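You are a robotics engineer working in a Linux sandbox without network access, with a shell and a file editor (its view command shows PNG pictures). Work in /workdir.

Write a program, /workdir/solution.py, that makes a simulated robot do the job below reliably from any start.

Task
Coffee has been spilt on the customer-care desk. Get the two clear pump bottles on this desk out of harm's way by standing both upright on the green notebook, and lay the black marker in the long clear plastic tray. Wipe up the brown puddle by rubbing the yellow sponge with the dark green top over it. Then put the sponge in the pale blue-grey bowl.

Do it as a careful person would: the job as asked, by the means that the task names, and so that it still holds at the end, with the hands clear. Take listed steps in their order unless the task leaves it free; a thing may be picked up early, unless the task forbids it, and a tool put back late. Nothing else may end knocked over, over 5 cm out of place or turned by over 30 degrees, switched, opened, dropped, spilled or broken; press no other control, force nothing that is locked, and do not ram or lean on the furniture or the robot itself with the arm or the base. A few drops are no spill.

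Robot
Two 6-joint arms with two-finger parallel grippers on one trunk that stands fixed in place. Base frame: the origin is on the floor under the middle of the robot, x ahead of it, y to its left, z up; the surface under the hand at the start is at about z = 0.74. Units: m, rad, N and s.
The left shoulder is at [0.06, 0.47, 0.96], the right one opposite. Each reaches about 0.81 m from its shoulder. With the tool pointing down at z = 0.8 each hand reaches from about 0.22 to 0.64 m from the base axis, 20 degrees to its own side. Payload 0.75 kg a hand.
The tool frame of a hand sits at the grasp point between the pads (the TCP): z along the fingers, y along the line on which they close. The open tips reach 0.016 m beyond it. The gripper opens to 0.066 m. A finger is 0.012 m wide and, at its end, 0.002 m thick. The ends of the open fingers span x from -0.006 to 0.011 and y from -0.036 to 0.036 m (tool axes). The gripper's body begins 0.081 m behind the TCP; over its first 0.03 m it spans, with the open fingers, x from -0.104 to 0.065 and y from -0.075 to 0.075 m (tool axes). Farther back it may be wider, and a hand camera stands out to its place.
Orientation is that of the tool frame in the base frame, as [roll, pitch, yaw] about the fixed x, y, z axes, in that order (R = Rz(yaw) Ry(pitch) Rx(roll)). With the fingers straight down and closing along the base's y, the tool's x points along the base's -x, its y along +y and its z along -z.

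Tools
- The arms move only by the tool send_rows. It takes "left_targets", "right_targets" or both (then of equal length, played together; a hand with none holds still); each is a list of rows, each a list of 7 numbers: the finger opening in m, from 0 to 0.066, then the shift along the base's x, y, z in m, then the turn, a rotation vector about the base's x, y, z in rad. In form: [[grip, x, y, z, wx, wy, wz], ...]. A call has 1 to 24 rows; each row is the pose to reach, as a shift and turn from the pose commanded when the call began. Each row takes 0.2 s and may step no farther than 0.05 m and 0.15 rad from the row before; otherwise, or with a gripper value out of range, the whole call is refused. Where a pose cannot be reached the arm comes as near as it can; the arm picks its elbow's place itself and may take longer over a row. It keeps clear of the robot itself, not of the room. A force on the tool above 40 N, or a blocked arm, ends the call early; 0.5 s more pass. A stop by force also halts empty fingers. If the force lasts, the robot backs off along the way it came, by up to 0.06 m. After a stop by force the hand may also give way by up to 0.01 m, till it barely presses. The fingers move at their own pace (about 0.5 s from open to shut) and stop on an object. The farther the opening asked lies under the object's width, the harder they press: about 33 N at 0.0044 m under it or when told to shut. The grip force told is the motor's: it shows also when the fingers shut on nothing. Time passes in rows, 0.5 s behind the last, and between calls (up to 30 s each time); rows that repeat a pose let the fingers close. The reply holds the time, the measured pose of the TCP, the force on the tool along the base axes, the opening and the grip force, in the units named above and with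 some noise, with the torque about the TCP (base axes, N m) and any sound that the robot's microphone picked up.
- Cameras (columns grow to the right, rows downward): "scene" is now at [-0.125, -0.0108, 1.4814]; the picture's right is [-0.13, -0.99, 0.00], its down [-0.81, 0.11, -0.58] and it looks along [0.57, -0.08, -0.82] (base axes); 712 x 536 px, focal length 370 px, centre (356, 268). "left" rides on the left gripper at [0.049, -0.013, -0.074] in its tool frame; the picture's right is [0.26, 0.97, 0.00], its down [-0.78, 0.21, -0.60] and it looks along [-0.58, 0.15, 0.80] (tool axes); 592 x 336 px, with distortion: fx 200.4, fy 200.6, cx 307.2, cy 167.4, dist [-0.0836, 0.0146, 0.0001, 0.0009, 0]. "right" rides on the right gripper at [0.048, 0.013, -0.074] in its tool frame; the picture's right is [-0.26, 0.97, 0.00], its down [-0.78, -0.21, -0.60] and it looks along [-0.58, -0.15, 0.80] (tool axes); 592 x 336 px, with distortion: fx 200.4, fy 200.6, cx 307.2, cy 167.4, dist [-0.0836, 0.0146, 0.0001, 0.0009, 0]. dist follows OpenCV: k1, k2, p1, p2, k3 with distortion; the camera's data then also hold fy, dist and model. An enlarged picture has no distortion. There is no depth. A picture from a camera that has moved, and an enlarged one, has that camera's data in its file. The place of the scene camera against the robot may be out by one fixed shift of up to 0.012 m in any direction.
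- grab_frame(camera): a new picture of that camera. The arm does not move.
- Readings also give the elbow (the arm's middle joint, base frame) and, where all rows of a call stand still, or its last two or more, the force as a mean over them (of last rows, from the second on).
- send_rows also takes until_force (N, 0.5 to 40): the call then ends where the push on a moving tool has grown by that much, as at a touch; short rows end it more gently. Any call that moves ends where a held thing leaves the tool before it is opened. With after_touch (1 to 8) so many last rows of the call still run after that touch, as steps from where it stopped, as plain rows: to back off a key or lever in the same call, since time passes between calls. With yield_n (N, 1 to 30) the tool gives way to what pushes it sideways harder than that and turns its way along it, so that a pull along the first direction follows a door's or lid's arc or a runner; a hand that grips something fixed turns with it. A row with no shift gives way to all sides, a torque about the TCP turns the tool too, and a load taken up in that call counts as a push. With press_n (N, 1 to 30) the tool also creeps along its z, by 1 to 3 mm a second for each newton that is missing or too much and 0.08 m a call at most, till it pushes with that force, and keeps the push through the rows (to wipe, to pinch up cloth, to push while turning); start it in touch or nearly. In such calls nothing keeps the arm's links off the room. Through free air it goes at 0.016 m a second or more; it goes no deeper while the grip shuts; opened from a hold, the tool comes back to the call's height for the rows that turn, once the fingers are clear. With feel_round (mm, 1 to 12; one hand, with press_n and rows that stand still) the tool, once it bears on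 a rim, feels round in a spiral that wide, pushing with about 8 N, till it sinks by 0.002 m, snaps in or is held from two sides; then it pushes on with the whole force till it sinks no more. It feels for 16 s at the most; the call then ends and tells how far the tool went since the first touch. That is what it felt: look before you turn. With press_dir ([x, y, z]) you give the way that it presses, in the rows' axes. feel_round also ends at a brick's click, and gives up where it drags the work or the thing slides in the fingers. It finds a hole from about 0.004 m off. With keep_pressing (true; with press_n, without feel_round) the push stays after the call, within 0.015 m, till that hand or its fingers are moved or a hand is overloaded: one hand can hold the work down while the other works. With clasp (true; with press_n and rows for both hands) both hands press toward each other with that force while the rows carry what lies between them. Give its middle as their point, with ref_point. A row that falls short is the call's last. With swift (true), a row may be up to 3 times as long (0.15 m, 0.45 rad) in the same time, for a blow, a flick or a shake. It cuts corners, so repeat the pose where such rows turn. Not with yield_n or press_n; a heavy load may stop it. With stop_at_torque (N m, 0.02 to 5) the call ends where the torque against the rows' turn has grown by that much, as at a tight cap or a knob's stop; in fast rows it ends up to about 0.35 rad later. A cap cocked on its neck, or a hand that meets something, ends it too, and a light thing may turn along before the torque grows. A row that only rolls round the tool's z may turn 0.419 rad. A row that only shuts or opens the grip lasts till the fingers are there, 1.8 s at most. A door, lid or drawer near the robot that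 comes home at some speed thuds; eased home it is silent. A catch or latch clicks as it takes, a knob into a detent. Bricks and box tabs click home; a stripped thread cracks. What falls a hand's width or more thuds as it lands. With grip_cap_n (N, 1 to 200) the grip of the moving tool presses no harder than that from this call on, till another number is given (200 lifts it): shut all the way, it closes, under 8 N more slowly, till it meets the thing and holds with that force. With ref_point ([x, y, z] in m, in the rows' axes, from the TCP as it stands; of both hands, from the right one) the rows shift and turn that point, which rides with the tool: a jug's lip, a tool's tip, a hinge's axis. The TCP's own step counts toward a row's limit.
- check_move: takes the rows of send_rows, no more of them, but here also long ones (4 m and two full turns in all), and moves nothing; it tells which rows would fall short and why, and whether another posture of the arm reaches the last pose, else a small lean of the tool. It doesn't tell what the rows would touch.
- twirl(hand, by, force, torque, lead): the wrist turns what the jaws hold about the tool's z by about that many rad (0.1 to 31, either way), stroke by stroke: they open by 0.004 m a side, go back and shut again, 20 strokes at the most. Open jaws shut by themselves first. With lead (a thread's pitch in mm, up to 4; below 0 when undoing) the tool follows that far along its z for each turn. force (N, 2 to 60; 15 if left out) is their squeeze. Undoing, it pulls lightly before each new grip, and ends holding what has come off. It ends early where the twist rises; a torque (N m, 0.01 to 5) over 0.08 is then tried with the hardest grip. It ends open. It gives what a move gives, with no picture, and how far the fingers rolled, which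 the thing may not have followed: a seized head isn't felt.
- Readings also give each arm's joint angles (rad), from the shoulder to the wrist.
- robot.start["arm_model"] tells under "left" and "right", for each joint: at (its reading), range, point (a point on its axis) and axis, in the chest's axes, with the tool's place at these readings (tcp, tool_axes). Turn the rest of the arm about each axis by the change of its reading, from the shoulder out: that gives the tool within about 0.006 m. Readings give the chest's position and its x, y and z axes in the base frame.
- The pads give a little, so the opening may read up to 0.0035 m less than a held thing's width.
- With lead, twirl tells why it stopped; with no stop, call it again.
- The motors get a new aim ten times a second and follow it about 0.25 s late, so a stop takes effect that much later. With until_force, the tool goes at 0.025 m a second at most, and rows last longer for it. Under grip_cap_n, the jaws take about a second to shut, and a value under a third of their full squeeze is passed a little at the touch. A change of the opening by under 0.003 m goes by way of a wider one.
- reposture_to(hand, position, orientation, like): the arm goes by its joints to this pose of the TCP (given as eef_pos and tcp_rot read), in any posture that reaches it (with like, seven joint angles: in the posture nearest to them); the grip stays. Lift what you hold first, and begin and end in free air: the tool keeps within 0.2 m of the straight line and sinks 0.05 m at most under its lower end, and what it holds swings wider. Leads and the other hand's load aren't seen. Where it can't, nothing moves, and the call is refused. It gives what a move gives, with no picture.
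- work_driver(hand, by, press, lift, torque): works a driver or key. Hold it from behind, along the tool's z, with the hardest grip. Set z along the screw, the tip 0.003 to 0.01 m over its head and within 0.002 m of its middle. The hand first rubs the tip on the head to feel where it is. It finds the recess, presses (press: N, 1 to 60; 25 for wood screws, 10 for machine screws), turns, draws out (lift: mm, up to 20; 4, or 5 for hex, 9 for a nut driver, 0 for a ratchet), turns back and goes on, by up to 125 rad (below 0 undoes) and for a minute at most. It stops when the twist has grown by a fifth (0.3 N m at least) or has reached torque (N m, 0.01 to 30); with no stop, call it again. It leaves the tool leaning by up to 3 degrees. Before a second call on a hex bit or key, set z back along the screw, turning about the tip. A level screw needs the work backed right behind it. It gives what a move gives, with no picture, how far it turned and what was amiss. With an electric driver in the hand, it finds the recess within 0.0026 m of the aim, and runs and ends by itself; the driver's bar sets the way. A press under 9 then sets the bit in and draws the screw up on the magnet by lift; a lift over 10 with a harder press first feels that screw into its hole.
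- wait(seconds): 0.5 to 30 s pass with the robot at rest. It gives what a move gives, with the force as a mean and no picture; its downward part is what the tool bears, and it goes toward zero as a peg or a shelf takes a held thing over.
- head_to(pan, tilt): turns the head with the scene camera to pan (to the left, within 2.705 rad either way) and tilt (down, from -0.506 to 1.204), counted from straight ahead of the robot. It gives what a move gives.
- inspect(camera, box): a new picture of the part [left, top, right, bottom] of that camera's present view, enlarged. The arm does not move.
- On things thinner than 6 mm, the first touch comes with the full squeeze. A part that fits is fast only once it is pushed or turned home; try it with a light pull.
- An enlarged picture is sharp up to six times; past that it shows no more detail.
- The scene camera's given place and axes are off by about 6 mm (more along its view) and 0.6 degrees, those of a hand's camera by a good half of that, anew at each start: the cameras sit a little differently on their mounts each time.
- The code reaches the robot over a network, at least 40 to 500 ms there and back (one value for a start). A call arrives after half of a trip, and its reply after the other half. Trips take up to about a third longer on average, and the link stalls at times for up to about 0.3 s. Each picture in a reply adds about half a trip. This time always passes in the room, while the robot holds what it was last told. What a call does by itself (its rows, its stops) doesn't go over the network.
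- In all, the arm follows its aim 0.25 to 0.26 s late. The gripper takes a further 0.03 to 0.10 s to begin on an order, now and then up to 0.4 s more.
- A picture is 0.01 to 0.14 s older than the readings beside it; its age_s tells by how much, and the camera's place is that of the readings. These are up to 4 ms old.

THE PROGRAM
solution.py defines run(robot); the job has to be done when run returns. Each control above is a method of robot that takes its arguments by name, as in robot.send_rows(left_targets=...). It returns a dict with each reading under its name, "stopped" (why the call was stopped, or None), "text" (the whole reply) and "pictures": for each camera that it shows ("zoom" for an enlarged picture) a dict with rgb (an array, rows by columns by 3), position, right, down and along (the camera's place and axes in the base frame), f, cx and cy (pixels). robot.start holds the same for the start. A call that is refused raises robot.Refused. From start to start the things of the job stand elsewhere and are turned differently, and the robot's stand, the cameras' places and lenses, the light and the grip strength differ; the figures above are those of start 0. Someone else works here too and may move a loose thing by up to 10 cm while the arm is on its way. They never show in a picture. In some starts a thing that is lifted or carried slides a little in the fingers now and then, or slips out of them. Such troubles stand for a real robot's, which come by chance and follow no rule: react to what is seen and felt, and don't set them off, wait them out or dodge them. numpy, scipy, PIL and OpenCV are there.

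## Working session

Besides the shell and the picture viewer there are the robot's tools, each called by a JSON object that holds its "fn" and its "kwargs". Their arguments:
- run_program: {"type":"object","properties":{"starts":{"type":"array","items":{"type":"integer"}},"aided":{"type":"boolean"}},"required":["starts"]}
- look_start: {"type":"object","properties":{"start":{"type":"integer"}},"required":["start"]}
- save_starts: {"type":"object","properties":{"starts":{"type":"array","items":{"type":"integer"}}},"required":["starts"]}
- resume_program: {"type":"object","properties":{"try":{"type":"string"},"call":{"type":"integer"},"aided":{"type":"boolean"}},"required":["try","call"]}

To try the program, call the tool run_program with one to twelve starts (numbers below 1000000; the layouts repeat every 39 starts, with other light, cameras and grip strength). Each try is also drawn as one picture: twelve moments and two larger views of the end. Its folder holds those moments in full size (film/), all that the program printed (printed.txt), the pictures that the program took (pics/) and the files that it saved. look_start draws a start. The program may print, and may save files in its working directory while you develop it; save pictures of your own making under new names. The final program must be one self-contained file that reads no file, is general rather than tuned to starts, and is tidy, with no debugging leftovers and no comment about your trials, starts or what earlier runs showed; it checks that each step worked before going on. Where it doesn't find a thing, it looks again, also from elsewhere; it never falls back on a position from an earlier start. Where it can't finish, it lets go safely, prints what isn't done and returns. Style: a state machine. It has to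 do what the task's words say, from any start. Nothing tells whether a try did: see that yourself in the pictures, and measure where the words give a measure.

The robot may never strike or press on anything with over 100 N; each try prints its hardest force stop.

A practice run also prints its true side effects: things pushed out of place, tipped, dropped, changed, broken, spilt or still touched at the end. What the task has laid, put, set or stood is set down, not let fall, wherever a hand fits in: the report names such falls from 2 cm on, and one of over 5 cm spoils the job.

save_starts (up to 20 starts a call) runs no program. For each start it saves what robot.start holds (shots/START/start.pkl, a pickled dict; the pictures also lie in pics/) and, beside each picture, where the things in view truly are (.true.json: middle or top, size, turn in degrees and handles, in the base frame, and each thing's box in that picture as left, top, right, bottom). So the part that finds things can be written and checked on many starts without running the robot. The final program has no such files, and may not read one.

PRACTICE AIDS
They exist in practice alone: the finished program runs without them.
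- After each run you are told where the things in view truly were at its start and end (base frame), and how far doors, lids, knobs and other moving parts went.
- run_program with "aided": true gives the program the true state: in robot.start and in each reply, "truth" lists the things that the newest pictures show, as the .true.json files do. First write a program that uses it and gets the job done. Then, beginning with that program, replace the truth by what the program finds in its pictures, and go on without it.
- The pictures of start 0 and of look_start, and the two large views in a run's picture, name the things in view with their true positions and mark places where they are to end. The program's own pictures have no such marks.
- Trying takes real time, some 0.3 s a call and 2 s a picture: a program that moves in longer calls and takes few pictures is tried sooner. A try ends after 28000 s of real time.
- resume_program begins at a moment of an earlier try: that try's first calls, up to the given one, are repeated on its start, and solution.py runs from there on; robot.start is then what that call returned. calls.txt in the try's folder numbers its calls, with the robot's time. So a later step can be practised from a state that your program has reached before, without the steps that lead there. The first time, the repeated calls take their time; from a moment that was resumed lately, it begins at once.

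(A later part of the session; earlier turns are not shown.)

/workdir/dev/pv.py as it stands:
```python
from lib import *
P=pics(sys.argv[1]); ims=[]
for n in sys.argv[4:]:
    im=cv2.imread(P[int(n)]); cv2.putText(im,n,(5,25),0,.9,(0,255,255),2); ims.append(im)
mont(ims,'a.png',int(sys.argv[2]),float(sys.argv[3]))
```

{"fn": "run_program", "kwargs": {"starts": [4,7,9,29,36,26,37,32], "aided": true}}

```text
start 4: the program ran to its end; ended at 465 s after 237 calls; force stops 1, the hardest at 40 N; side effects: sponge was let fall 3 cm into its place; picture: runs/025_start4/film.png
truly, at the start (base frame, m): front sanitizer bottle middle [0.514, 0.063, 0.835], turned 128.0 degrees; notebook middle [0.395, 0.268, 0.746], turned -162.0 degrees; back sanitizer bottle middle [0.61, 0.04, 0.831], turned 180.0 degrees; marker middle [0.48, -0.233, 0.749], turned -180.0 degrees; acrylic pen tray top [0.402, -0.33, 0.743], turned 180.0 degrees; sponge middle [0.327, 0.054, 0.756]; plastic bowl middle [0.332, -0.171, 0.768], turned -73.0 degrees; front sanitizer bottle pump middle [0.518, 0.062, 0.95], slid to -0.0 (shut 0.0, open 0.013); back sanitizer bottle pump middle [0.606, 0.039, 0.942], slid to -0.0 (shut 0.0, open 0.013); extension card middle [0.56, 0.26, 0.74], turned -94.0 degrees; acrylic pen tray middle [0.402, -0.33, 0.764], turned 180.0 degrees; marker cap middle [0.479, -0.281, 0.75], turned -180.0 degrees
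truly, at the end (base frame, m): front sanitizer bottle middle [0.4, 0.219, 0.848], turned 133.0 degrees; notebook middle [0.395, 0.268, 0.746], turned -162.0 degrees; back sanitizer bottle middle [0.376, 0.326, 0.844], turned -167.0 degrees; marker middle [0.42, -0.347, 0.753], turned 82.0 degrees; acrylic pen tray top [0.403, -0.338, 0.743], turned 177.0 degrees; sponge middle [0.323, -0.178, 0.763]; plastic bowl middle [0.331, -0.175, 0.768], turned -76.0 degrees; back sanitizer bottle pump middle [0.372, 0.325, 0.955], slid to -0.0 (shut 0.0, open 0.013); front sanitizer bottle pump middle [0.404, 0.218, 0.963], slid to -0.0 (shut 0.0, open 0.013); marker cap middle [0.373, -0.339, 0.754], turned 82.0 degrees; acrylic pen tray middle [0.403, -0.338, 0.764], turned 177.0 degrees; ticket card middle [0.57, 0.42, 0.74], turned -87.0 degrees; mug middle [0.59, 0.73, 0.787], turned 20.0 degrees
truly, parts that move: front sanitizer bottle pump slides from 0 (shut) to 13 (open) mm: -0 at the start, -0 to -0 on the way, -0 at the end; back sanitizer bottle pump slides from 0 (shut) to 13 (open) mm: -0 at the start, -0 to -0 on the way, -0 at the end; escape key slides from 0 (shut) to 3 (open) mm: 0 at the start, 0 to 0 on the way, 0 at the end; tick key slides from 0 (shut) to 3 (open) mm: 0 at the start, 0 to 0 on the way, 0 at the end; one key slides from 0 (shut) to 3 (open) mm: 0 at the start, 0 to 0 on the way, 0 at the end; tab key slides from 0 (shut) to 3 (open) mm: 0 at the start, 0 to 0 on the way, 0 at the end; function one key slides from 0 (shut) to 3 (open) mm: 0 at the start, 0 to 0 on the way, 0 at the end; control key slides from 0 (shut) to 3 (open) mm: 0 at the start, 0 to 0 on the way, 0 at the end
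Setback in carry_bottle: stopped in row 8 (left hand): the force on the tool passed its limit at 40 N (the readings are from after the stop); the commanded pose is now the measured one
Setback in fetch_marker: the fingers do not hold the marker
The job is done.

start 7: the program ran to its end; ended at 342 s after 174 calls; force stops 0; side effects: none; picture: runs/025_start7/film.png
truly, at the start (base frame, m): front sanitizer bottle middle [0.562, 0.02, 0.835], turned 13.0 degrees; notebook middle [0.381, 0.129, 0.746], turned 153.0 degrees; back sanitizer bottle middle [0.654, -0.117, 0.831], turned 39.0 degrees; marker middle [0.53, -0.283, 0.749], turned -180.0 degrees; acrylic pen tray top [0.452, -0.38, 0.743], turned 180.0 degrees; sponge middle [0.37, -0.06, 0.756]; plastic bowl middle [0.373, -0.203, 0.768], turned -84.0 degrees; front sanitizer bottle pump middle [0.56, 0.016, 0.95], slid to -0.0 (shut 0.0, open 0.013); back sanitizer bottle pump middle [0.657, -0.114, 0.942], slid to -0.0 (shut 0.0, open 0.013); acrylic pen tray middle [0.452, -0.38, 0.764], turned 180.0 degrees; marker cap middle [0.529, -0.331, 0.75], turned -180.0 degrees; extension card middle [0.61, 0.21, 0.74], turned -94.0 degrees
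truly, at the end (base frame, m): front sanitizer bottle middle [0.408, 0.171, 0.848], turned 14.0 degrees; notebook middle [0.381, 0.129, 0.746], turned 153.0 degrees; back sanitizer bottle middle [0.336, 0.103, 0.844], turned 73.0 degrees; marker middle [0.464, -0.388, 0.753], turned 92.0 degrees; acrylic pen tray top [0.452, -0.384, 0.743], turned -179.0 degrees; sponge middle [0.37, -0.198, 0.762]; plastic bowl middle [0.374, -0.202, 0.768], turned -84.0 degrees; marker cap middle [0.416, -0.388, 0.754], turned 92.0 degrees; acrylic pen tray middle [0.452, -0.384, 0.764], turned -179.0 degrees; front sanitizer bottle pump middle [0.406, 0.167, 0.963], slid to -0.0 (shut 0.0, open 0.013); back sanitizer bottle pump middle [0.337, 0.107, 0.955], slid to -0.0 (shut 0.0, open 0.013)
truly, parts that move: front sanitizer bottle pump slides from 0 (shut) to 13 (open) mm: -0 at the start, -0 to -0 on the way, -0 at the end; back sanitizer bottle pump slides from 0 (shut) to 13 (open) mm: -0 at the start, -0 to -0 on the way, -0 at the end; escape key slides from 0 (shut) to 3 (open) mm: 0 at the start, 0 to 0 on the way, 0 at the end; tick key slides from 0 (shut) to 3 (open) mm: 0 at the start, 0 to 0 on the way, 0 at the end; tab key slides from 0 (shut) to 3 (open) mm: 0 at the start, 0 to 0 on the way, 0 at the end; one key slides from 0 (shut) to 3 (open) mm: 0 at the start, 0 to 0 on the way, 0 at the end; caps key slides from 0 (shut) to 3 (open) mm: 0 at the start, 0 to 0 on the way, 0 at the end; shift key slides from 0 (shut) to 3 (open) mm: 0 at the start, 0 to 0 on the way, 0 at the end
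The job is done.

start 9: the program ran to its end; ended at 352 s after 174 calls; force stops 0; side effects: none; picture: runs/025_start9/film.png
truly, at the start (base frame, m): front sanitizer bottle middle [0.529, -0.003, 0.835], turned 121.0 degrees; notebook middle [0.351, 0.107, 0.746], turned 166.0 degrees; back sanitizer bottle middle [0.672, -0.138, 0.831], turned 155.0 degrees; marker middle [0.48, -0.283, 0.749], turned -180.0 degrees; acrylic pen tray top [0.402, -0.38, 0.743], turned 180.0 degrees; sponge middle [0.325, -0.075, 0.756]; plastic bowl middle [0.34, -0.21, 0.768], turned 180.0 degrees; front sanitizer bottle pump middle [0.533, -0.004, 0.95], slid to -0.0 (shut 0.0, open 0.013); acrylic pen tray middle [0.402, -0.38, 0.764], turned 180.0 degrees; marker cap middle [0.479, -0.331, 0.75], turned -180.0 degrees; back sanitizer bottle pump middle [0.668, -0.137, 0.942], slid to -0.0 (shut 0.0, open 0.013); mug middle [0.59, 0.68, 0.787], turned 20.0 degrees; control key middle [0.591, -0.384, 0.754], slid to 0.0 (shut 0.0, open 0.003); caps key middle [0.616, -0.356, 0.756], slid to 0.0 (shut 0.0, open 0.003); tick key middle [0.632, -0.32, 0.758], slid to 0.0 (shut 0.0, open 0.003); tab key middle [0.625, -0.339, 0.757], slid to 0.0 (shut 0.0, open 0.003)
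truly, at the end (base frame, m): front sanitizer bottle middle [0.369, 0.152, 0.848], turned 120.0 degrees; notebook middle [0.351, 0.107, 0.746], turned 166.0 degrees; back sanitizer bottle middle [0.29, 0.06, 0.844], turned -133.0 degrees; marker middle [0.406, -0.38, 0.753], turned 91.0 degrees; acrylic pen tray top [0.402, -0.381, 0.743], turned 180.0 degrees; sponge middle [0.335, -0.221, 0.76]; plastic bowl middle [0.334, -0.221, 0.768], turned 178.0 degrees; marker cap middle [0.358, -0.38, 0.754], turned 91.0 degrees; acrylic pen tray middle [0.402, -0.381, 0.764], turned 180.0 degrees; front sanitizer bottle pump middle [0.373, 0.151, 0.963], slid to -0.0 (shut 0.0, open 0.013); mug middle [0.59, 0.68, 0.787], turned 20.0 degrees; control key middle [0.591, -0.384, 0.754], slid to 0.0 (shut 0.0, open 0.003); ticket card middle [0.57, 0.37, 0.74], turned -87.0 degrees; function key middle [0.611, -0.398, 0.754], slid to 0.0 (shut 0.0, open 0.003)
truly, parts that move: front sanitizer bottle pump slides from 0 (shut) to 13 (open) mm: -0 at the start, -0 to -0 on the way, -0 at the end; back sanitizer bottle pump slides from 0 (shut) to 13 (open) mm: -0 at the start, -0 to -0 on the way, -0 at the end; control key slides from 0 (shut) to 3 (open) mm: 0 at the start, 0 to 0 on the way, 0 at the end; caps key slides from 0 (shut) to 3 (open) mm: 0 at the start, 0 to 0 on the way, 0 at the end; tick key slides from 0 (shut) to 3 (open) mm: 0 at the start, 0 to 0 on the way, 0 at the end; tab key slides from 0 (shut) to 3 (open) mm: 0 at the start, 0 to 0 on the way, 0 at the end; shift key slides from 0 (shut) to 3 (open) mm: 0 at the start, 0 to 0 on the way, 0 at the end; function key slides from 0 (shut) to 3 (open) mm: 0 at the start, 0 to 0 on the way, 0 at the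 end
The job is done.

start 29: the program ran to its end; ended at 330 s after 166 calls; force stops 0; side effects: none; picture: runs/025_start29/film.png
truly, at the start (base frame, m): front sanitizer bottle middle [0.365, 0.398, 0.835], turned 164.0 degrees; notebook middle [0.202, 0.321, 0.746], turned -35.0 degrees; back sanitizer bottle middle [0.574, 0.409, 0.831], turned -80.0 degrees; marker middle [0.539, 0.139, 0.749], turned -135.0 degrees; acrylic pen tray top [0.554, 0.016, 0.743], turned -135.0 degrees; sponge middle [0.269, 0.184, 0.756]; plastic bowl middle [0.399, 0.093, 0.768], turned -68.0 degrees; front sanitizer bottle pump middle [0.369, 0.4, 0.95], slid to -0.0 (shut 0.0, open 0.013); back sanitizer bottle pump middle [0.575, 0.405, 0.942], slid to -0.0 (shut 0.0, open 0.013); acrylic pen tray middle [0.554, 0.016, 0.764], turned -135.0 degrees; extension card middle [0.247, 0.545, 0.74], turned -49.0 degrees; marker cap middle [0.572, 0.105, 0.75], turned -135.0 degrees; ticket card middle [0.141, 0.665, 0.74], turned -42.0 degrees; pencil middle [0.227, 0.735, 0.743], turned -135.0 degrees
truly, at the end (base frame, m): front sanitizer bottle middle [0.223, 0.283, 0.848], turned 129.0 degrees; notebook middle [0.202, 0.321, 0.746], turned -35.0 degrees; back sanitizer bottle middle [0.229, 0.357, 0.844], turned -97.0 degrees; marker middle [0.549, 0.001, 0.753], turned -40.0 degrees; sponge middle [0.398, 0.096, 0.76]; plastic bowl middle [0.398, 0.096, 0.768], turned -69.0 degrees; back sanitizer bottle pump middle [0.229, 0.353, 0.955], slid to -0.0 (shut 0.0, open 0.013); front sanitizer bottle pump middle [0.228, 0.283, 0.963], slid to -0.0 (shut 0.0, open 0.013); extension card middle [0.247, 0.545, 0.74], turned -49.0 degrees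; pencil middle [0.227, 0.735, 0.743], turned -135.0 degrees; ticket card middle [0.141, 0.665, 0.74], turned -42.0 degrees; pencil middle [0.255, 0.757, 0.743], turned -137.0 degrees; pencil middle [0.283, 0.779, 0.743], turned -140.0 degrees
truly, parts that move: front sanitizer bottle pump slides from 0 (shut) to 13 (open) mm: -0 at the start, -0 to -0 on the way, -0 at the end; back sanitizer bottle pump slides from 0 (shut) to 13 (open) mm: -0 at the start, -0 to -0 on the way, -0 at the end; escape key slides from 0 (shut) to 3 (open) mm: 0 at the start, 0 to 0 on the way, 0 at the end; tick key slides from 0 (shut) to 3 (open) mm: 0 at the start, 0 to 0 on the way, 0 at the end; one key slides from 0 (shut) to 3 (open) mm: 0 at the start, 0 to 0 on the way, 0 at the end; caps key slides from 0 (shut) to 3 (open) mm: 0 at the start, 0 to 0 on the way, 0 at the end; function one key slides from 0 (shut) to 3 (open) mm: 0 at the start, 0 to 0 on the way, 0 at the end; function two key slides from 0 (shut) to 3 (open) mm: 0 at the start, 0 to 0 on the way, 0 at the end
The job is done.

start 36: the program ran to its end; ended at 389 s after 174 calls; force stops 0; side effects: none; picture: runs/025_start36/film.png
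truly, at the start (base frame, m): front sanitizer bottle middle [0.547, 0.309, 0.835], turned 172.0 degrees; notebook middle [0.341, 0.455, 0.746], turned -121.0 degrees; back sanitizer bottle middle [0.644, 0.239, 0.831], turned 161.0 degrees; marker middle [0.48, 0.017, 0.749], turned -180.0 degrees; acrylic pen tray top [0.403, -0.08, 0.743], turned -180.0 degrees; sponge middle [0.281, 0.262, 0.756]; plastic bowl middle [0.34, 0.07, 0.768], turned 59.0 degrees; front sanitizer bottle pump middle [0.55, 0.312, 0.95], slid to -0.0 (shut 0.0, open 0.013); acrylic pen tray middle [0.403, -0.08, 0.764], turned -180.0 degrees; marker cap middle [0.479, -0.03, 0.75], turned -180.0 degrees; back sanitizer bottle pump middle [0.64, 0.24, 0.942], slid to -0.0 (shut 0.0, open 0.013); control key middle [0.591, -0.084, 0.754], slid to 0.0 (shut 0.0, open 0.003); shift key middle [0.61, -0.074, 0.755], slid to 0.0 (shut 0.0, open 0.003); caps key middle [0.616, -0.056, 0.756], slid to 0.0 (shut 0.0, open 0.003); tab key middle [0.625, -0.038, 0.757], slid to 0.0 (shut 0.0, open 0.003); tick key middle [0.632, -0.02, 0.758], slid to 0.0 (shut 0.0, open 0.003)
truly, at the end (base frame, m): front sanitizer bottle middle [0.384, 0.445, 0.848], turned -174.0 degrees; notebook middle [0.341, 0.455, 0.746], turned -122.0 degrees; back sanitizer bottle middle [0.281, 0.47, 0.844], turned -178.0 degrees; marker middle [0.399, -0.077, 0.753], turned 87.0 degrees; acrylic pen tray top [0.402, -0.076, 0.743], turned 180.0 degrees; sponge middle [0.338, 0.066, 0.761]; plastic bowl middle [0.34, 0.068, 0.768], turned 60.0 degrees; back sanitizer bottle pump middle [0.277, 0.47, 0.955], slid to -0.0 (shut 0.0, open 0.013); front sanitizer bottle pump middle [0.387, 0.448, 0.963], slid to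 -0.0 (shut 0.0, open 0.013); chair left armrest middle [0.545, -0.604, 0.752], slid to 0.065 (shut 0.0, open 0.07); extension card middle [0.56, 0.51, 0.74], turned -94.0 degrees; ticket card middle [0.57, 0.67, 0.74], turned -87.0 degrees
truly, parts that move: front sanitizer bottle pump slides from 0 (shut) to 13 (open) mm: -0 at the start, -0 to -0 on the way, -0 at the end; back sanitizer bottle pump slides from 0 (shut) to 13 (open) mm: -0 at the start, -0 to -0 on the way, -0 at the end; control key slides from 0 (shut) to 3 (open) mm: 0 at the start, 0 to 0 on the way, 0 at the end; shift key slides from 0 (shut) to 3 (open) mm: 0 at the start, 0 to 0 on the way, 0 at the end; caps key slides from 0 (shut) to 3 (open) mm: 0 at the start, 0 to 0 on the way, 0 at the end; tab key slides from 0 (shut) to 3 (open) mm: 0 at the start, 0 to 0 on the way, 0 at the end; tick key slides from 0 (shut) to 3 (open) mm: 0 at the start, 0 to 0 on the way, 0 at the end; function key slides from 0 (shut) to 3 (open) mm: 0 at the start, 0 to 0 on the way, 0 at the end
The job is done.

start 26: the program ran to its end; ended at 560 s after 289 calls; force stops 2, the hardest at 40 N; side effects: sanitizer tipped; sponge tipped; sponge was laid on the spill, not wiped over it; picture: runs/025_start26/film.png
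truly, at the start (base frame, m): front sanitizer bottle middle [0.54, 0.081, 0.835], turned 63.0 degrees; notebook middle [0.402, 0.33, 0.746], turned -164.0 degrees; back sanitizer bottle middle [0.63, 0.054, 0.831], turned -74.0 degrees; marker middle [0.48, -0.183, 0.749], turned -180.0 degrees; acrylic pen tray top [0.403, -0.28, 0.743], turned -180.0 degrees; sponge middle [0.31, 0.092, 0.756]; plastic bowl middle [0.356, -0.106, 0.768], turned -12.0 degrees; front sanitizer bottle pump middle [0.541, 0.077, 0.95], slid to -0.0 (shut 0.0, open 0.013); back sanitizer bottle pump middle [0.631, 0.05, 0.942], slid to -0.0 (shut 0.0, open 0.013); acrylic pen tray middle [0.403, -0.28, 0.764], turned -180.0 degrees; marker cap middle [0.479, -0.23, 0.75], turned -180.0 degrees; extension card middle [0.56, 0.31, 0.74], turned -94.0 degrees; tick key middle [0.632, -0.22, 0.758], slid to 0.0 (shut 0.0, open 0.003); escape key middle [0.644, -0.202, 0.759], slid to 0.0 (shut 0.0, open 0.003); control key middle [0.591, -0.284, 0.754], slid to 0.0 (shut 0.0, open 0.003); tab key middle [0.625, -0.238, 0.757], slid to 0.0 (shut 0.0, open 0.003)
truly, at the end (base frame, m): front sanitizer bottle middle [0.397, 0.276, 0.848], turned 72.0 degrees; notebook middle [0.402, 0.33, 0.746], turned -164.0 degrees; back sanitizer bottle middle [0.521, 0.455, 0.773], turned -61.0 degrees; marker middle [0.407, -0.282, 0.753], turned 93.0 degrees; acrylic pen tray top [0.402, -0.282, 0.743], turned -178.0 degrees; sponge middle [0.298, 0.09, 0.773]; plastic bowl middle [0.356, -0.106, 0.768], turned -12.0 degrees; front sanitizer bottle pump middle [0.399, 0.273, 0.963], slid to -0.0 (shut 0.0, open 0.013); marker cap middle [0.36, -0.284, 0.754], turned 93.0 degrees; acrylic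 pen tray middle [0.402, -0.282, 0.764], turned -178.0 degrees; ticket card middle [0.572, 0.471, 0.74], turned -87.0 degrees; back sanitizer bottle pump middle [0.622, 0.5, 0.76], slid to -0.0 (shut 0.0, open 0.013)
truly, parts that move: front sanitizer bottle pump slides from 0 (shut) to 13 (open) mm: -0 at the start, -0 to -0 on the way, -0 at the end; back sanitizer bottle pump slides from 0 (shut) to 13 (open) mm: -0 at the start, -0 to -0 on the way, -0 at the end; tick key slides from 0 (shut) to 3 (open) mm: 0 at the start, 0 to 0 on the way, 0 at the end; escape key slides from 0 (shut) to 3 (open) mm: 0 at the start, 0 to 0 on the way, 0 at the end; control key slides from 0 (shut) to 3 (open) mm: 0 at the start, 0 to 0 on the way, 0 at the end; tab key slides from 0 (shut) to 3 (open) mm: 0 at the start, 0 to 0 on the way, 0 at the end; caps key slides from 0 (shut) to 3 (open) mm: 0 at the start, 0 to 0 on the way, 0 at the end; one key slides from 0 (shut) to 3 (open) mm: 0 at the start, 0 to 0 on the way, 0 at the end
Setback in carry_bottle: stopped in row 3 (left hand): the force on the tool passed its limit at 40 N (the readings are from after the stop); the commanded pose is now the measured one
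Setback in carry_bottle: stopped in row 4 (left hand): the force on the tool passed its limit at 40 N (the readings are from after the stop); the commanded pose is now the measured one
Setback in fetch_sponge: the fingers do not hold the sponge
Setback in fetch_sponge: the hand does not see the sponge where it was
Setback in fetch_sponge: the hand does not see the sponge where it was
Setback in survey: not to be seen: bottle
Setback in survey: not to be seen: bottle
Setback in survey: not to be seen: bottle
Not done: wiping up the puddle; putting the sponge in the bowl

start 37: the program ran to its end; ended at 310 s after 164 calls; force stops 0; side effects: none; picture: runs/025_start37/film.png
truly, at the start (base frame, m): front sanitizer bottle middle [0.585, 0.002, 0.835], turned -46.0 degrees; notebook middle [0.418, 0.104, 0.746], turned 90.0 degrees; back sanitizer bottle middle [0.66, -0.105, 0.831], turned -28.0 degrees; marker middle [0.53, -0.283, 0.749], turned -180.0 degrees; acrylic pen tray top [0.452, -0.38, 0.743], turned 180.0 degrees; sponge middle [0.375, -0.039, 0.756]; plastic bowl middle [0.39, -0.195, 0.768], turned -178.0 degrees; front sanitizer bottle pump middle [0.581, 0.002, 0.95], slid to -0.0 (shut 0.0, open 0.013); back sanitizer bottle pump middle [0.664, -0.107, 0.942], slid to -0.0 (shut 0.0, open 0.013); acrylic pen tray middle [0.452, -0.38, 0.764], turned 180.0 degrees; marker cap middle [0.529, -0.331, 0.75], turned -180.0 degrees; mug middle [0.64, 0.68, 0.787], turned 20.0 degrees; coaching phone speaker key middle [0.691, 0.781, 0.78], slid to 0.0 (shut 0.0, open 0.002); coaching phone mute key middle [0.709, 0.781, 0.801], slid to 0.0 (shut 0.0, open 0.002); control key middle [0.641, -0.384, 0.754], slid to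 0.0 (shut 0.0, open 0.003); coaching phone hold key middle [0.727, 0.781, 0.823], slid to 0.0 (shut 0.0, open 0.002)
truly, at the end (base frame, m): front sanitizer bottle middle [0.483, 0.131, 0.848], turned -55.0 degrees; notebook middle [0.418, 0.104, 0.746], turned 90.0 degrees; back sanitizer bottle middle [0.422, 0.117, 0.844], turned -2.0 degrees; marker middle [0.468, -0.389, 0.753], turned 89.0 degrees; acrylic pen tray top [0.452, -0.386, 0.743], turned 179.0 degrees; sponge middle [0.394, -0.196, 0.761]; plastic bowl middle [0.392, -0.195, 0.768], turned -178.0 degrees; marker cap middle [0.42, -0.387, 0.754], turned 89.0 degrees; acrylic pen tray middle [0.452, -0.386, 0.764], turned 179.0 degrees; front sanitizer bottle pump middle [0.479, 0.132, 0.963], slid to -0.0 (shut 0.0, open 0.013); back sanitizer bottle pump middle [0.426, 0.118, 0.955], slid to -0.0 (shut 0.0, open 0.013)
truly, parts that move: front sanitizer bottle pump slides from 0 (shut) to 13 (open) mm: -0 at the start, -0 to -0 on the way, -0 at the end; back sanitizer bottle pump slides from 0 (shut) to 13 (open) mm: -0 at the start, -0 to -0 on the way, -0 at the end; coaching phone speaker key slides from 0 (shut) to 2 (open) mm: 0 at the start, 0 to 0 on the way, 0 at the end; coaching phone mute key slides from 0 (shut) to 2 (open) mm: 0 at the start, 0 to 0 on the way, 0 at the end; control key slides from 0 (shut) to 3 (open) mm: 0 at the start, 0 to 0 on the way, 0 at the end; coaching phone hold key slides from 0 (shut) to 2 (open) mm: 0 at the start, 0 to 0 on the way, 0 at the end; tick key slides from 0 (shut) to 3 (open) mm: 0 at the start, 0 to 0 on the way, 0 at the end; tab key slides from 0 (shut) to 3 (open) mm: 0 at the start, 0 to 0 on the way, 0 at the end
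The job is done.

start 32: the program ran to its end; ended at 349 s after 190 calls; force stops 0; side effects: none; picture: runs/025_start32/film.png
truly, at the start (base frame, m): front sanitizer bottle middle [0.531, 0.08, 0.835], turned -86.0 degrees; notebook middle [0.322, 0.269, 0.746], turned 149.0 degrees; back sanitizer bottle middle [0.555, -0.026, 0.831], turned 129.0 degrees; marker middle [0.48, -0.233, 0.749], turned -180.0 degrees; acrylic pen tray top [0.403, -0.33, 0.743], turned -180.0 degrees; sponge middle [0.291, 0.024, 0.756]; plastic bowl middle [0.346, -0.152, 0.768], turned 87.0 degrees; acrylic pen tray middle [0.403, -0.33, 0.764], turned -180.0 degrees; marker cap middle [0.479, -0.28, 0.75], turned -180.0 degrees; back sanitizer bottle pump middle [0.552, -0.023, 0.942], slid to -0.0 (shut 0.0, open 0.013); control key middle [0.591, -0.334, 0.754], slid to 0.0 (shut 0.0, open 0.003); caps key middle [0.616, -0.306, 0.756], slid to 0.0 (shut 0.0, open 0.003); shift key middle [0.61, -0.324, 0.755], slid to 0.0 (shut 0.0, open 0.003); tab key middle [0.625, -0.288, 0.757], slid to 0.0 (shut 0.0, open 0.003); tick key middle [0.632, -0.27, 0.758], slid to 0.0 (shut 0.0, open 0.003); escape key middle [0.644, -0.252, 0.759], slid to 0.0 (shut 0.0, open 0.003)
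truly, at the end (base frame, m): front sanitizer bottle middle [0.358, 0.307, 0.848], turned -75.0 degrees; notebook middle [0.322, 0.269, 0.746], turned 149.0 degrees; back sanitizer bottle middle [0.283, 0.22, 0.844], turned 149.0 degrees; marker middle [0.413, -0.339, 0.753], turned 95.0 degrees; acrylic pen tray top [0.402, -0.339, 0.743], turned -177.0 degrees; sponge middle [0.345, -0.148, 0.761]; plastic bowl middle [0.347, -0.151, 0.768], turned 87.0 degrees; front sanitizer bottle pump middle [0.354, 0.309, 0.963], slid to -0.0 (shut 0.0, open 0.013); back sanitizer bottle pump middle [0.28, 0.222, 0.955], slid to -0.0 (shut 0.0, open 0.013); marker cap middle [0.365, -0.342, 0.754], turned 95.0 degrees; acrylic pen tray middle [0.402, -0.339, 0.764], turned -177.0 degrees; ticket card middle [0.57, 0.42, 0.74], turned -87.0 degrees; mug middle [0.59, 0.73, 0.787], turned 20.0 degrees
truly, parts that move: back sanitizer bottle pump slides from 0 (shut) to 13 (open) mm: -0 at the start, -0 to -0 on the way, -0 at the end; control key slides from 0 (shut) to 3 (open) mm: 0 at the start, 0 to 0 on the way, 0 at the end; caps key slides from 0 (shut) to 3 (open) mm: 0 at the start, 0 to 0 on the way, 0 at the end; shift key slides from 0 (shut) to 3 (open) mm: 0 at the start, 0 to 0 on the way, 0 at the end; tab key slides from 0 (shut) to 3 (open) mm: 0 at the start, 0 to 0 on the way, 0 at the end; tick key slides from 0 (shut) to 3 (open) mm: 0 at the start, 0 to 0 on the way, 0 at the end; escape key slides from 0 (shut) to 3 (open) mm: 0 at the start, 0 to 0 on the way, 0 at the end; front sanitizer bottle pump slides from 0 (shut) to 13 (open) mm: -0 at the start, -0 to -0 on the way, -0 at the end
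The job is done.
```

```bash
cd /workdir/dev; grep -E "MOVED" ../runs/025_*/out.txt | grep -v "start26.*sponge" | grep -v "sponge.*0.756\] \[" | cut -c13-140; grep -E "STATE|SETBACK|MOVED" ../runs/025_start26/out.txt | cut -c1-100 | grep -v -E "decide|survey|recover" | head -40
```

```text
start26/out.txt:67 MOVED back sanitizer bottle [0.627, 0.057, 0.841] [0.626, 0.057, 0.832] 4
start26/out.txt:223 MOVED back sanitizer bottle [0.408, 0.372, 0.845] [0.522, 0.454, 0.773] 97
start32/out.txt:161 MOVED sponge [0.292, 0.038, 0.757] [0.293, 0.038, 0.776] None
start4/out.txt:62 MOVED back sanitizer bottle [0.609, 0.044, 0.843] [0.607, 0.044, 0.832] 3
start4/out.txt:141 MOVED marker [0.48, -0.233, 0.749] [0.494, -0.231, 0.749] 89
start4/out.txt:229 MOVED sponge [0.315, -0.18, 0.791] [0.323, -0.178, 0.763] None
start7/out.txt:168 MOVED sponge [0.377, -0.202, 0.762] [0.369, -0.197, 0.762] None
start9/out.txt:138 MOVED plastic bowl [0.34, -0.21, 0.768] [0.342, -0.218, 0.768] 0
0 STATE begin t=0 cpu 1
11 STATE fetch_bottle t=14 cpu 20
23 STATE carry_bottle t=54 cpu 26
40 STATE stand_bottle t=76 cpu 29
50 STATE fetch_bottle t=94 cpu 33
61 STATE carry_bottle t=115 cpu 35
66 SETBACK Setback('stopped in row 3 (left hand): the force on the tool passed its limit at 40 N (th
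67 MOVED back sanitizer bottle [0.627, 0.057, 0.841] [0.626, 0.057, 0.832] 4
76 STATE fetch_bottle t=138 cpu 40
88 STATE carry_bottle t=160 cpu 42
93 SETBACK Setback('stopped in row 4 (left hand): the force on the tool passed its limit at 40 N (th
102 STATE fetch_bottle t=181 cpu 47
114 STATE carry_bottle t=204 cpu 49
143 STATE stand_bottle t=242 cpu 53
153 STATE fetch_marker t=259 cpu 57
165 STATE lay_marker t=285 cpu 58
184 STATE fetch_sponge t=318 cpu 64
203 MOVED sponge [0.31, 0.092, 0.756] [0.305, 0.086, 0.773] None
205 SETBACK Setback('the fingers do not hold the sponge')
212 STATE fetch_sponge t=374 cpu 71
214 SETBACK Setback('the hand does not see the sponge where it was')
220 STATE fetch_sponge t=395 cpu 76
223 MOVED back sanitizer bottle [0.408, 0.372, 0.845] [0.522, 0.454, 0.773] 97
227 SETBACK Setback('the hand does not see the sponge where it was')
247 SETBACK Setback('not to be seen: bottle')
268 SETBACK Setback('not to be seen: bottle')
289 SETBACK Setback('not to be seen: bottle')
289 STATE give_up t=560 cpu 154
```

```bash
cd /workdir/dev && for s in 26 4; do grep -B9 "SETBACK.*stopped" ../runs/025_start$s/out.txt | grep -E " go |jaws|SETB" | cut -c1-130; done
```

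```text
61  jaws 0.0 gap 0.031 32.7
62   go l [0.637  0.0619 0.9362] p42 s0 n2 err [ -0.4   0.6 -17.7] F [24.7, -16.5, -5.6] gap 0.031 32.7
66 SETBACK Setback('stopped in row 3 (left hand): the force on the tool passed its limit at 40 N (the readings are from after the 
88  jaws 0.0 gap 0.031 33.1
89   go l [0.6304 0.0679 0.9373] p42 s0 n2 err [ -2.8   1.6 -23.2] F [12.2, -10.1, -7.4] gap 0.031 33.3
93 SETBACK Setback('stopped in row 4 (left hand): the force on the tool passed its limit at 40 N (the readings are from after the 
56   go l [0.5973 0.0613 0.9157] p42 s0 n1 err [-0.5 -0.4 -2.7] F [-5.2, 3.2, -2.6] gap 0.0658 0.1
58   go l [0.6163 0.0439 0.9146] p42 s0 n1 err [ 0.4  0.9 -1.2] F [-10.4, 6.9, -3.2] gap 0.0658 0.1
60  jaws 0.0 gap 0.0304 33.3
61 SETBACK Setback('stopped in row 8 (left hand): the force on the tool passed its limit at 40 N (the readings are from after the 
```

```bash
cd /workdir/dev && awk '$1>=102 && $1<=150 || $1>=184 && $1<=207 || $1>=220&&$1<=223' ../runs/025_start26/out.txt | grep -v -E "sag|find" | grep -v -E "^1[1-4][0-9]  see" | cut -c1-130; python pv.py 025_start26 3 1 $(awk '$1>=184 && $1<=214' ../runs/025_start26/out.txt | grep " see " | awk '{print $1}')
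```

```text
102 STATE decide t=181 cpu 47
102 STATE fetch_bottle t=181 cpu 47
103   go l [0.5457 0.1256 0.999 ] p42 s0 n3 err [-2.6 -1.8 -3. ] F [-10.7, 6.1, -5.9] gap 0.0659 0.0
104  moved bottle False 0.69 0.39 [0.6159 0.0758 0.91  ] h6 tilt0.0 [2. 8. 5.]
105  moved bottle False 0.69 0.61 [0.6159 0.0758 0.91  ] h6 tilt0.0 [2. 8. 5.]
106   go l [0.5539 0.1198 0.934 ] p42 s0 n1 err [ 2.1 -0.6 -1.5] F [-1.8, 0.8, -3.6] gap 0.0659 0.0
107   go l [0.5661 0.1111 0.914 ] p42 s0 n1 err [ 2.  -0.8  1.9] F [-7.3, 4.7, -2.3] gap 0.0659 0.1
108  see 108:left bottle 0.80 [0.6238 0.0751 0.9043] h-19 tilt1.4 [10.  7. -1.]
109   go l [0.6025 0.09   0.9083] p42 s0 n1 err [ 0.9 -2.8  2.7] F [1.6, -3.1, 1.2] gap 0.0659 0.0
111   go l [0.622  0.0765 0.9085] p42 s0 n1 err [1.7 0.3 3.7] F [3.1, -1.6, 1.3] gap 0.0659 0.1
112   go l [0.622  0.0765 0.9085] p42 s0 n1 err [1.  0.  1.4] F [-11.1, 7.0, -2.9] gap 0.0659 0.1
113  shift [0.0051 0.0138 0.    ]
114  jaws 0.0 gap 0.0306 32.6
114 STATE carry_bottle t=204 cpu 49
115   go l [0.6223 0.0766 0.9389] p42 s0 n2 err [ -0.1   0.8 -10.5] F [19.6, -13.4, -2.9] gap 0.0306 32.9
117  moved bottle False 0.69 0.51 [0.6172 0.0746 0.91  ] h6 tilt0.0 [  3.   6. -13.]
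118  moved notebook False 0.77 [0.4042 0.3372 0.752 ] h106 tilt0.0 [2. 7. 6.]
119   go l [0.6283 0.1206 0.9392] p42 s0 n2 err [-0.4  1.  -6.9] F [17.6, -9.7, -1.6] gap 0.0306 32.8
121   go l [0.6344 0.1637 0.9389] p42 s0 n2 err [-0.7  0.1 -4.1] F [12.9, -5.6, -2.0] gap 0.0306 33.4
123   go l [0.6406 0.2069 0.9389] p42 s0 n2 err [-0.2  1.4 -5.2] F [-0.6, 1.8, -5.4] gap 0.0306 33.1
125   go l [0.6467 0.25   0.9389] p42 s0 n2 err [-0.1 -1.1 -3.2] F [10.8, -5.1, -2.5] gap 0.0306 33.0
127   go l [0.6528 0.2932 0.9389] p42 s0 n2 err [-0.6 -0.8 -4.6] F [5.2, -1.1, -3.9] gap 0.0306 33.4
129   go l [0.6589 0.3364 0.9389] p42 s0 n2 err [ 0.5 -0.7 -4. ] F [5.5, -1.6, -3.4] gap 0.0306 33.0
131   go l [0.6162 0.3447 0.939 ] p42 s0 n2 err [-0.6  1.3 -5.6] F [-5.1, 0.0, -9.0] gap 0.0306 33.2
133   go l [0.5734 0.3531 0.9389] p42 s0 n2 err [ 0.1 -0.1 -4.7] F [3.5, -0.7, -5.6] gap 0.0306 32.9
135   go l [0.5306 0.3615 0.939 ] p42 s0 n2 err [ 0.3 -0.6 -4.3] F [8.0, -1.6, -3.2] gap 0.0306 32.9
137   go l [0.4878 0.3699 0.9389] p42 s0 n2 err [ 1.5 -1.1 -4.6] F [11.2, -3.6, -3.1] gap 0.0306 33.0
139   go l [0.4451 0.3783 0.9389] p42 s0 n2 err [-1.2 -0.2 -6. ] F [3.7, -1.5, -3.3] gap 0.0306 33.2
141   go l [0.4023 0.3867 0.9389] p42 s0 n2 err [ 1.1  0.7 -4.5] F [3.3, -0.6, 0.0] gap 0.0306 33.3
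143  moved notebook False 0.57 [0.4042 0.3372 0.752 ] h106 tilt0.0 [2. 7. 6.]
143 STATE stand_bottle t=242 cpu 53
144   go l [0.4034 0.3874 0.929 ] p42 s0 n1 err [ 0.9 -0.3 -6.1] F [4.9, -2.0, -6.8] gap 0.0306 32.7
145   go l [0.4034 0.3874 0.924 ] p42 s0 n1 err [ 2.  -0.8 -0.2] F [-1.4, 0.9, 1.9] gap 0.0306 32.8
146   go l [0.4034 0.3874 0.919 ] p42 s0 n1 err [ 5.6 -2.   3.5] F [0.9, -1.4, 3.2] gap 0.0306 32.8
147   go l [0.409  0.3854 0.9225] p40 s0 n1 err [1.3 0.5 0.2] F [-2.3, 0.2, 6.4] gap 0.0306 32.4
147  lower True [0.4103 0.3859 0.9227]
148   go l [0.4103 0.3859 0.9227] p40 s0 n1 err [ 0.9 -0.3  0. ] F [-3.7, 0.2, 6.6] gap 0.0306 32.4
149  jaws 0.066 gap 0.0659 0.1
150   go l [0.3508 0.3997 0.9733] p39 s0 n1 err [ 0.1 -0.3 -3.4] F [7.1, -1.8, 4.7] gap 0.0659 0.1
150 STATE survey t=256 cpu 53
184 STATE decide t=318 cpu 64
184 STATE fetch_sponge t=318 cpu 64
186   go l [0.3114 0.1051 0.86  ] p60 s-73 n3 err [ 3.5 -4.3 -3.1] F [-0.6, -0.8, -1.3] gap 0.0659 0.0
187  see 187:left sponge 0.73 [0.312  0.0862 0.7784] h50 tilt1.1 [ 2. -6. 22.]
188   go l [0.312  0.0862 0.8234] p60 s-73 n1 err [ 4.2 -0.7 -3.6] F [-1.9, 2.6, -2.5] gap 0.0659 0.0
189   go l [0.312  0.0862 0.8234] p60 s-73 n1 err [ 3.9 -1.8 -2.1] F [6.5, -5.7, -2.0] gap 0.0659 0.0
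190   go l [0.312  0.0862 0.8234] p60 s-73 n1 err [ 4.5 -0.9 -2. ] F [4.0, -2.7, -0.8] gap 0.0659 0.2
191   go l [0.312  0.0862 0.8234] p60 s-73 n1 err [ 1.5  1.9 -3.6] F [5.9, -6.6, -1.0] gap 0.0659 0.0
192  see 192:left sponge 0.71 [0.3134 0.088  0.7774] h50 tilt1.4 [ 3. -4. 21.]
193   go l [0.3134 0.088  0.8074] p60 s-74 n1 err [ 5.2  4.1 -4.7] F [-1.5, 1.7, -2.9] gap 0.0659 0.0
194   go l [0.3134 0.088  0.8074] p60 s-74 n1 err [ 2.3  4.7 -5.4] F [-6.6, 5.7, -2.6] gap 0.0659 0.2
195   go l [0.3134 0.088  0.8074] p60 s-74 n1 err [ 2.5  2.4 -3.1] F [-4.1, 4.4, -0.8] gap 0.0659 0.2
196   go l [0.3134 0.088  0.8074] p60 s-74 n1 err [ 2.   2.6 -2.6] F [3.9, -3.1, -0.4] gap 0.0659 0.1
197  see 197:left sponge 0.84 [0.3142 0.0891 0.7777] h50 tilt1.8 [ 4. -3. 22.]
198  moved sponge False 0.67 [0.3052 0.0972 0.772 ] h52 tilt0.0 [-5.  5. 16.]
198  shift [0.0048 0.0043 0.    ]
199   go l [0.3267 0.0856 0.8107] p60 s-75 n1 err [ 3.2  4.6 -2.2] F [1.9, -1.2, -0.5] gap 0.0659 0.1
200   go l [0.3267 0.0856 0.8107] p60 s-75 n1 err [ 1.9  3.3 -1.9] F [-7.4, 6.3, 0.3] gap 0.0659 0.0
201   go l [0.3267 0.0856 0.8107] p60 s-75 n1 err [ 4.2  4.5 -3.2] F [3.5, -1.6, -1.1] gap 0.0659 0.1
202   go l [0.3267 0.0856 0.8107] p60 s-75 n1 err [ 2.1  3.2 -3.1] F [-0.3, -0.8, -0.4] gap 0.0659 0.1
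203 MOVED sponge [0.31, 0.092, 0.756] [0.305, 0.086, 0.773] None
204   go l [0.3085 0.1009 0.773 ] p60 s-74 n4 err [ 2.   3.2 -5.7] F [-4.2, 1.6, -2.2] gap 0.0659 0.0
205  jaws 0.046 gap 0.0461 0.1
205 SETBACK Setback('the fingers do not hold the sponge')
205 STATE recover t=361 cpu 65
206   go l [0.311  0.104  0.7673] p62 s-74 n1 err [ 3.8  2.1 -2.3] F [-1.5, 3.5, 0.5] gap 0.0461 0.1
207  jaws 0.066 gap 0.0659 0.0
220 STATE decide t=395 cpu 76
220 STATE fetch_sponge t=395 cpu 76
221   go l [0.3344 0.3726 0.86  ] p60 s-54 n3 err [-0.5  1.9 -7.6] F [-1.8, 1.0, -3.6] gap 0.0659 0.1
222  see 222:left sponge 0.41 [0.3591 0.3386 0.7685] h105 tilt0.6 [ 61. 249.  -4.]
223 MOVED back sanitizer bottle [0.408, 0.372, 0.845] [0.522, 0.454, 0.773] 97
223   go l [0.3591 0.3386 0.8135] p60 s-51 n1 err [ 6.3  1.3 -2. ] F [-1.8, 1.3, 1.6] gap 0.0659 0.1
```

View /workdir/dev/a.png

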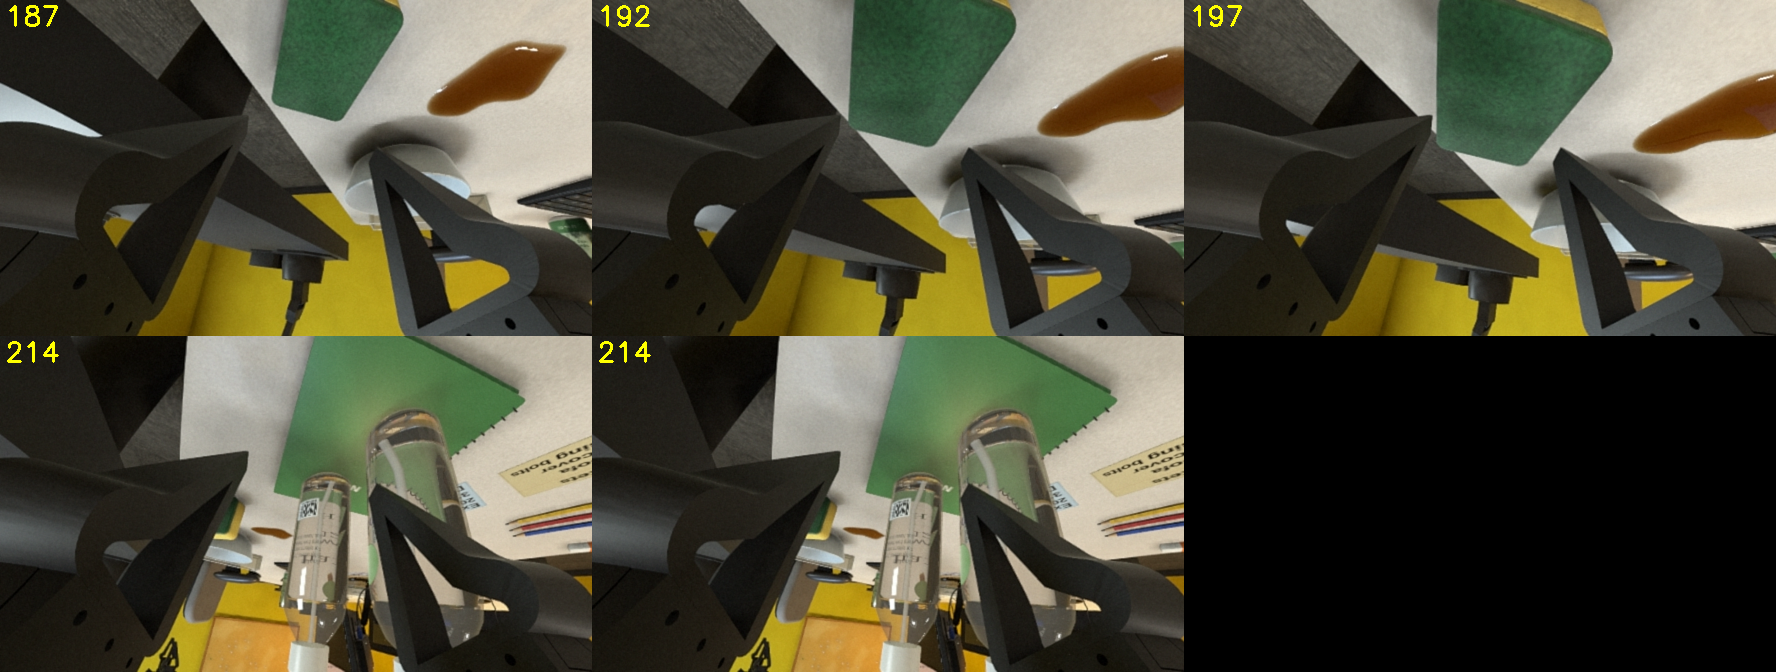

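```bash
cd /workdir/dev && awk '$1>=129 && $1<=145 || $1>=219 && $1<=233' ../runs/025_start4/out.txt | grep -v -E "sag|find" | cut -c1-125; echo; for s in 37 9; do grep -E "find (bottle|notebook)|moved|shift|lower|STATE (stand|fetch)" ../runs/025_start$s/out.txt | head -26 | tail -18| cut -c1-110; done
```

```text
129   go r [ 0.4799 -0.2395  0.815 ] p90 s68 n1 err [3.4 0.1 1.8] F [-3.8, -2.6, -1.3] gap 0.0399 0.1
130  see 130:right marker 0.89 [ 0.4815 -0.2415  0.7472] h-83 tilt0.8 [ 2. -9. -2.]
131   go r [ 0.4815 -0.2415  0.79  ] p90 s68 n1 err [6.2 2.1 3.7] F [9.6, 4.9, 1.6] gap 0.0399 0.1
132   go r [ 0.4815 -0.2415  0.79  ] p90 s68 n1 err [5.5 2.4 2.2] F [9.8, 5.4, -1.9] gap 0.0399 0.0
133   go r [ 0.4815 -0.2415  0.79  ] p90 s68 n1 err [2.9 2.4 0.3] F [13.4, 7.9, -3.1] gap 0.0399 0.1
134  see 134:right marker 0.87 [ 0.4806 -0.2417  0.7476] h-83 tilt1.5 [ 1. -9. -1.]
134  shift [-0.0083  0.0215  0.    ]
135   go r [ 0.4806 -0.2417  0.7626] p90 s68 n1 err [1.9 2.1 2.7] F [4.9, 3.7, -1.8] gap 0.0399 0.0
136   go r [ 0.4806 -0.2417  0.7576] p90 s68 n1 err [1.8 2.1 2.3] F [0.8, 1.1, -3.9] gap 0.0399 0.1
137   go r [ 0.4806 -0.2417  0.7526] p90 s68 n1 err [2.1 2.4 3.4] F [0.5, 0.7, -3.9] gap 0.0403 0.3
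138   go r [ 0.4806 -0.2417  0.7476] p90 s68 n1 err [3.9 3.4 9.2] F [-13.5, -7.0, 1.7] gap 0.0399 0.1
139   go r [ 0.4845 -0.2383  0.7568] p90 s68 n1 err [3.7 2.2 5.2] F [-11.1, -5.2, -0.9] gap 0.0399 0.0
139  lower True [ 0.4882 -0.2361  0.762 ]
140   go r [ 0.4882 -0.2361  0.7635] p89 s68 n1 err [3.  1.5 4.8] F [-1.4, -0.9, -0.8] gap 0.0399 0.1
141 MOVED marker [0.48, -0.233, 0.749] [0.494, -0.231, 0.749] 89
141  jaws 0.0 gap 0.0 25.8
141 SETBACK Setback('the fingers do not hold the marker')
141 STATE recover t=253 cpu 54
142   go r [ 0.4943 -0.2333  0.7742] p89 s68 n1 err [0.2 0.  5.2] F [-6.8, -2.2, -2.7] gap 0.0 25.4
143  jaws 0.035 gap 0.035 0.1
144   go r [ 0.4956 -0.2344  0.8514] p89 s69 n1 err [2.4 2.4 5.9] F [11.7, 5.7, 1.6] gap 0.035 0.1
144 STATE survey t=258 cpu 54
220   go r [ 0.4133 -0.0591  0.7622] p60 s56 n10 err [-0.3 -0.8  1.9] F [7.2, 6.2, -1.3] gap 0.0465 5.9
221   go r [ 0.413  -0.0599  0.7891] p60 s56 n1 err [-2.6 -2.8 -1.8] F [-4.5, -5.1, -2.3] gap 0.0462 5.1
221 STATE stow_sponge t=431 cpu 69
222  moved bowl True 0.57 [ 0.3255 -0.1788  0.796 ] h-24 tilt0.0 [-6. -4. 28.]
223   go r [ 0.3255 -0.1788  0.845 ] p60 s-3 n3 err [-0.5  0.1  1.5] F [2.4, 1.2, -2.6] gap 0.0462 5.6
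224  moved bowl False 0.31 [ 0.3255 -0.1788  0.796 ] h-24 tilt0.0 [-6. -4. 28.]
225  stains 225:zoom 0
226 TEXT right hand out of reach, approached as far as the arm can: row 13 (row 13: the arm can't take that pose from this po
226   go r [ 0.3255 -0.1788  0.7811] p60 s-3 n1 err [-3.9  1.6 14.6] F [-0.6, 4.4, 2.8] gap 0.0462 5.3
227 TEXT right hand out of reach, approached as far as the arm can: row 1 (row 1: the arm can't take that pose from this post
227   go r [ 0.3255 -0.1788  0.7761] p60 s-3 n1 err [-4.2  1.5 19.3] F [-0.8, 2.4, 2.0] gap 0.0462 5.5
228   go r [ 0.3213 -0.1773  0.7954] p61 s-3 n1 err [-12.   -2.    7.7] F [3.1, 4.7, -10.7] gap 0.0462 5.7
228  lower True [ 0.3093 -0.1793  0.8031]
228 STATE shed_sponge t=442 cpu 69
229 MOVED sponge [0.315, -0.18, 0.791] [0.323, -0.178, 0.763] None
229  jaws 0.066 gap 0.0661 0.1
231   go r [ 0.3093 -0.1793  0.8451] p63 s-3 n7 err [-9.  -1.2 11.5] F [0.6, -0.4, -2.6] gap 0.0661 0.0
232  see 232:right sponge 0.90 [ 0.3276 -0.1733  0.7763] h40 tilt4.3 [ 5.  5. 13.]
233   go r [ 0.3093 -0.1793  0.8831] p63 s-3 n1 err [-8.4 -2.7  7.2] F [5.1, 5.7, -2.5] gap 0.0661 0.1
233 STATE survey t=456 cpu 69

26  moved notebook False 0.88 [0.4407 0.104  0.752 ] h-1 tilt0.0 [23.  0.  6.]
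35  moved notebook False 0.76 [0.4407 0.104  0.752 ] h-1 tilt0.0 [23.  0.  6.]
35 STATE stand_bottle t=66 cpu 29
39  lower True [0.4876 0.1141 0.9261]
45  find bottle True 0.69 0.64 [ 0.684  -0.1102  0.91  ] h-7 tilt0.0 [24. -5.  5.]
45  find notebook True 0.83 [0.4407 0.104  0.752 ] h-1 tilt0.0 [23.  0.  6.]
45 STATE fetch_bottle t=85 cpu 33
47  moved bottle False 0.64 0.64 [ 0.684  -0.1102  0.91  ] h-7 tilt0.0 [24. -5.  5.]
48  moved bottle False 0.64 0.61 [ 0.684  -0.1102  0.91  ] h-7 tilt0.0 [24. -5.  5.]
56  moved bottle False 0.06 0.61 [ 0.684  -0.1102  0.91  ] h-7 tilt0.0 [24. -5.  5.]
56  shift [0. 0. 0.]
60  moved bottle False 0.06 0.60 [ 0.684  -0.1102  0.91  ] h-7 tilt0.0 [ 24.  -5. -23.]
61  moved notebook False 0.79 [0.4407 0.104  0.752 ] h-1 tilt0.0 [23.  0.  6.]
78  moved notebook False 0.64 [0.4407 0.104  0.752 ] h-1 tilt0.0 [23.  0.  6.]
78 STATE stand_bottle t=133 cpu 38
83  lower True [0.4161 0.1167 0.9154]
89  find bottle True 0.93 0.38 [0.4539 0.1175 0.91  ] h6 tilt0.0 [32.  0. -8.]
89  find notebook True 0.79 [0.4407 0.104  0.752 ] h-1 tilt0.0 [23.  0.  6.]
26  moved notebook False 0.95 [0.342  0.1067 0.752 ] h76 tilt0.0 [-9. -0.  6.]
39  moved notebook False 0.80 [0.342  0.1067 0.752 ] h76 tilt0.0 [-9. -0.  6.]
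39 STATE stand_bottle t=74 cpu 28
43  lower True [0.367  0.1491 0.9279]
49  find bottle True 0.77 0.50 [ 0.6606 -0.1414  0.91  ] h-18 tilt0.0 [-11.  -3.   5.]
49  find notebook True 0.76 [0.342  0.1067 0.752 ] h76 tilt0.0 [-9. -0.  6.]
49 STATE fetch_bottle t=93 cpu 31
51  moved bottle False 0.74 0.50 [ 0.6606 -0.1414  0.91  ] h-18 tilt0.0 [-11.  -3.   5.]
52  moved bottle False 0.74 0.51 [ 0.6606 -0.1414  0.91  ] h-18 tilt0.0 [-11.  -3.   5.]
59  shift [-0.0063 -0.016   0.    ]
63  moved bottle False 0.74 0.51 [ 0.6677 -0.1462  0.91  ] h-18 tilt0.0 [ -7.  -1. -18.]
64  moved notebook False 0.77 [0.3491 0.102  0.752 ] h76 tilt0.0 [-2. -5.  6.]
85  moved notebook False 0.47 [0.3491 0.102  0.752 ] h76 tilt0.0 [-2. -5.  6.]
85 STATE stand_bottle t=150 cpu 36
89  lower True [0.3266 0.0584 0.9203]
95  find bottle True 0.71 0.50 [0.2964 0.0548 0.91  ] h12 tilt0.0 [ 6. -5. -8.]
95  find notebook True 0.60 [0.3491 0.102  0.752 ] h76 tilt0.0 [-2. -5.  6.]
95 STATE fetch_marker t=169 cpu 41
```

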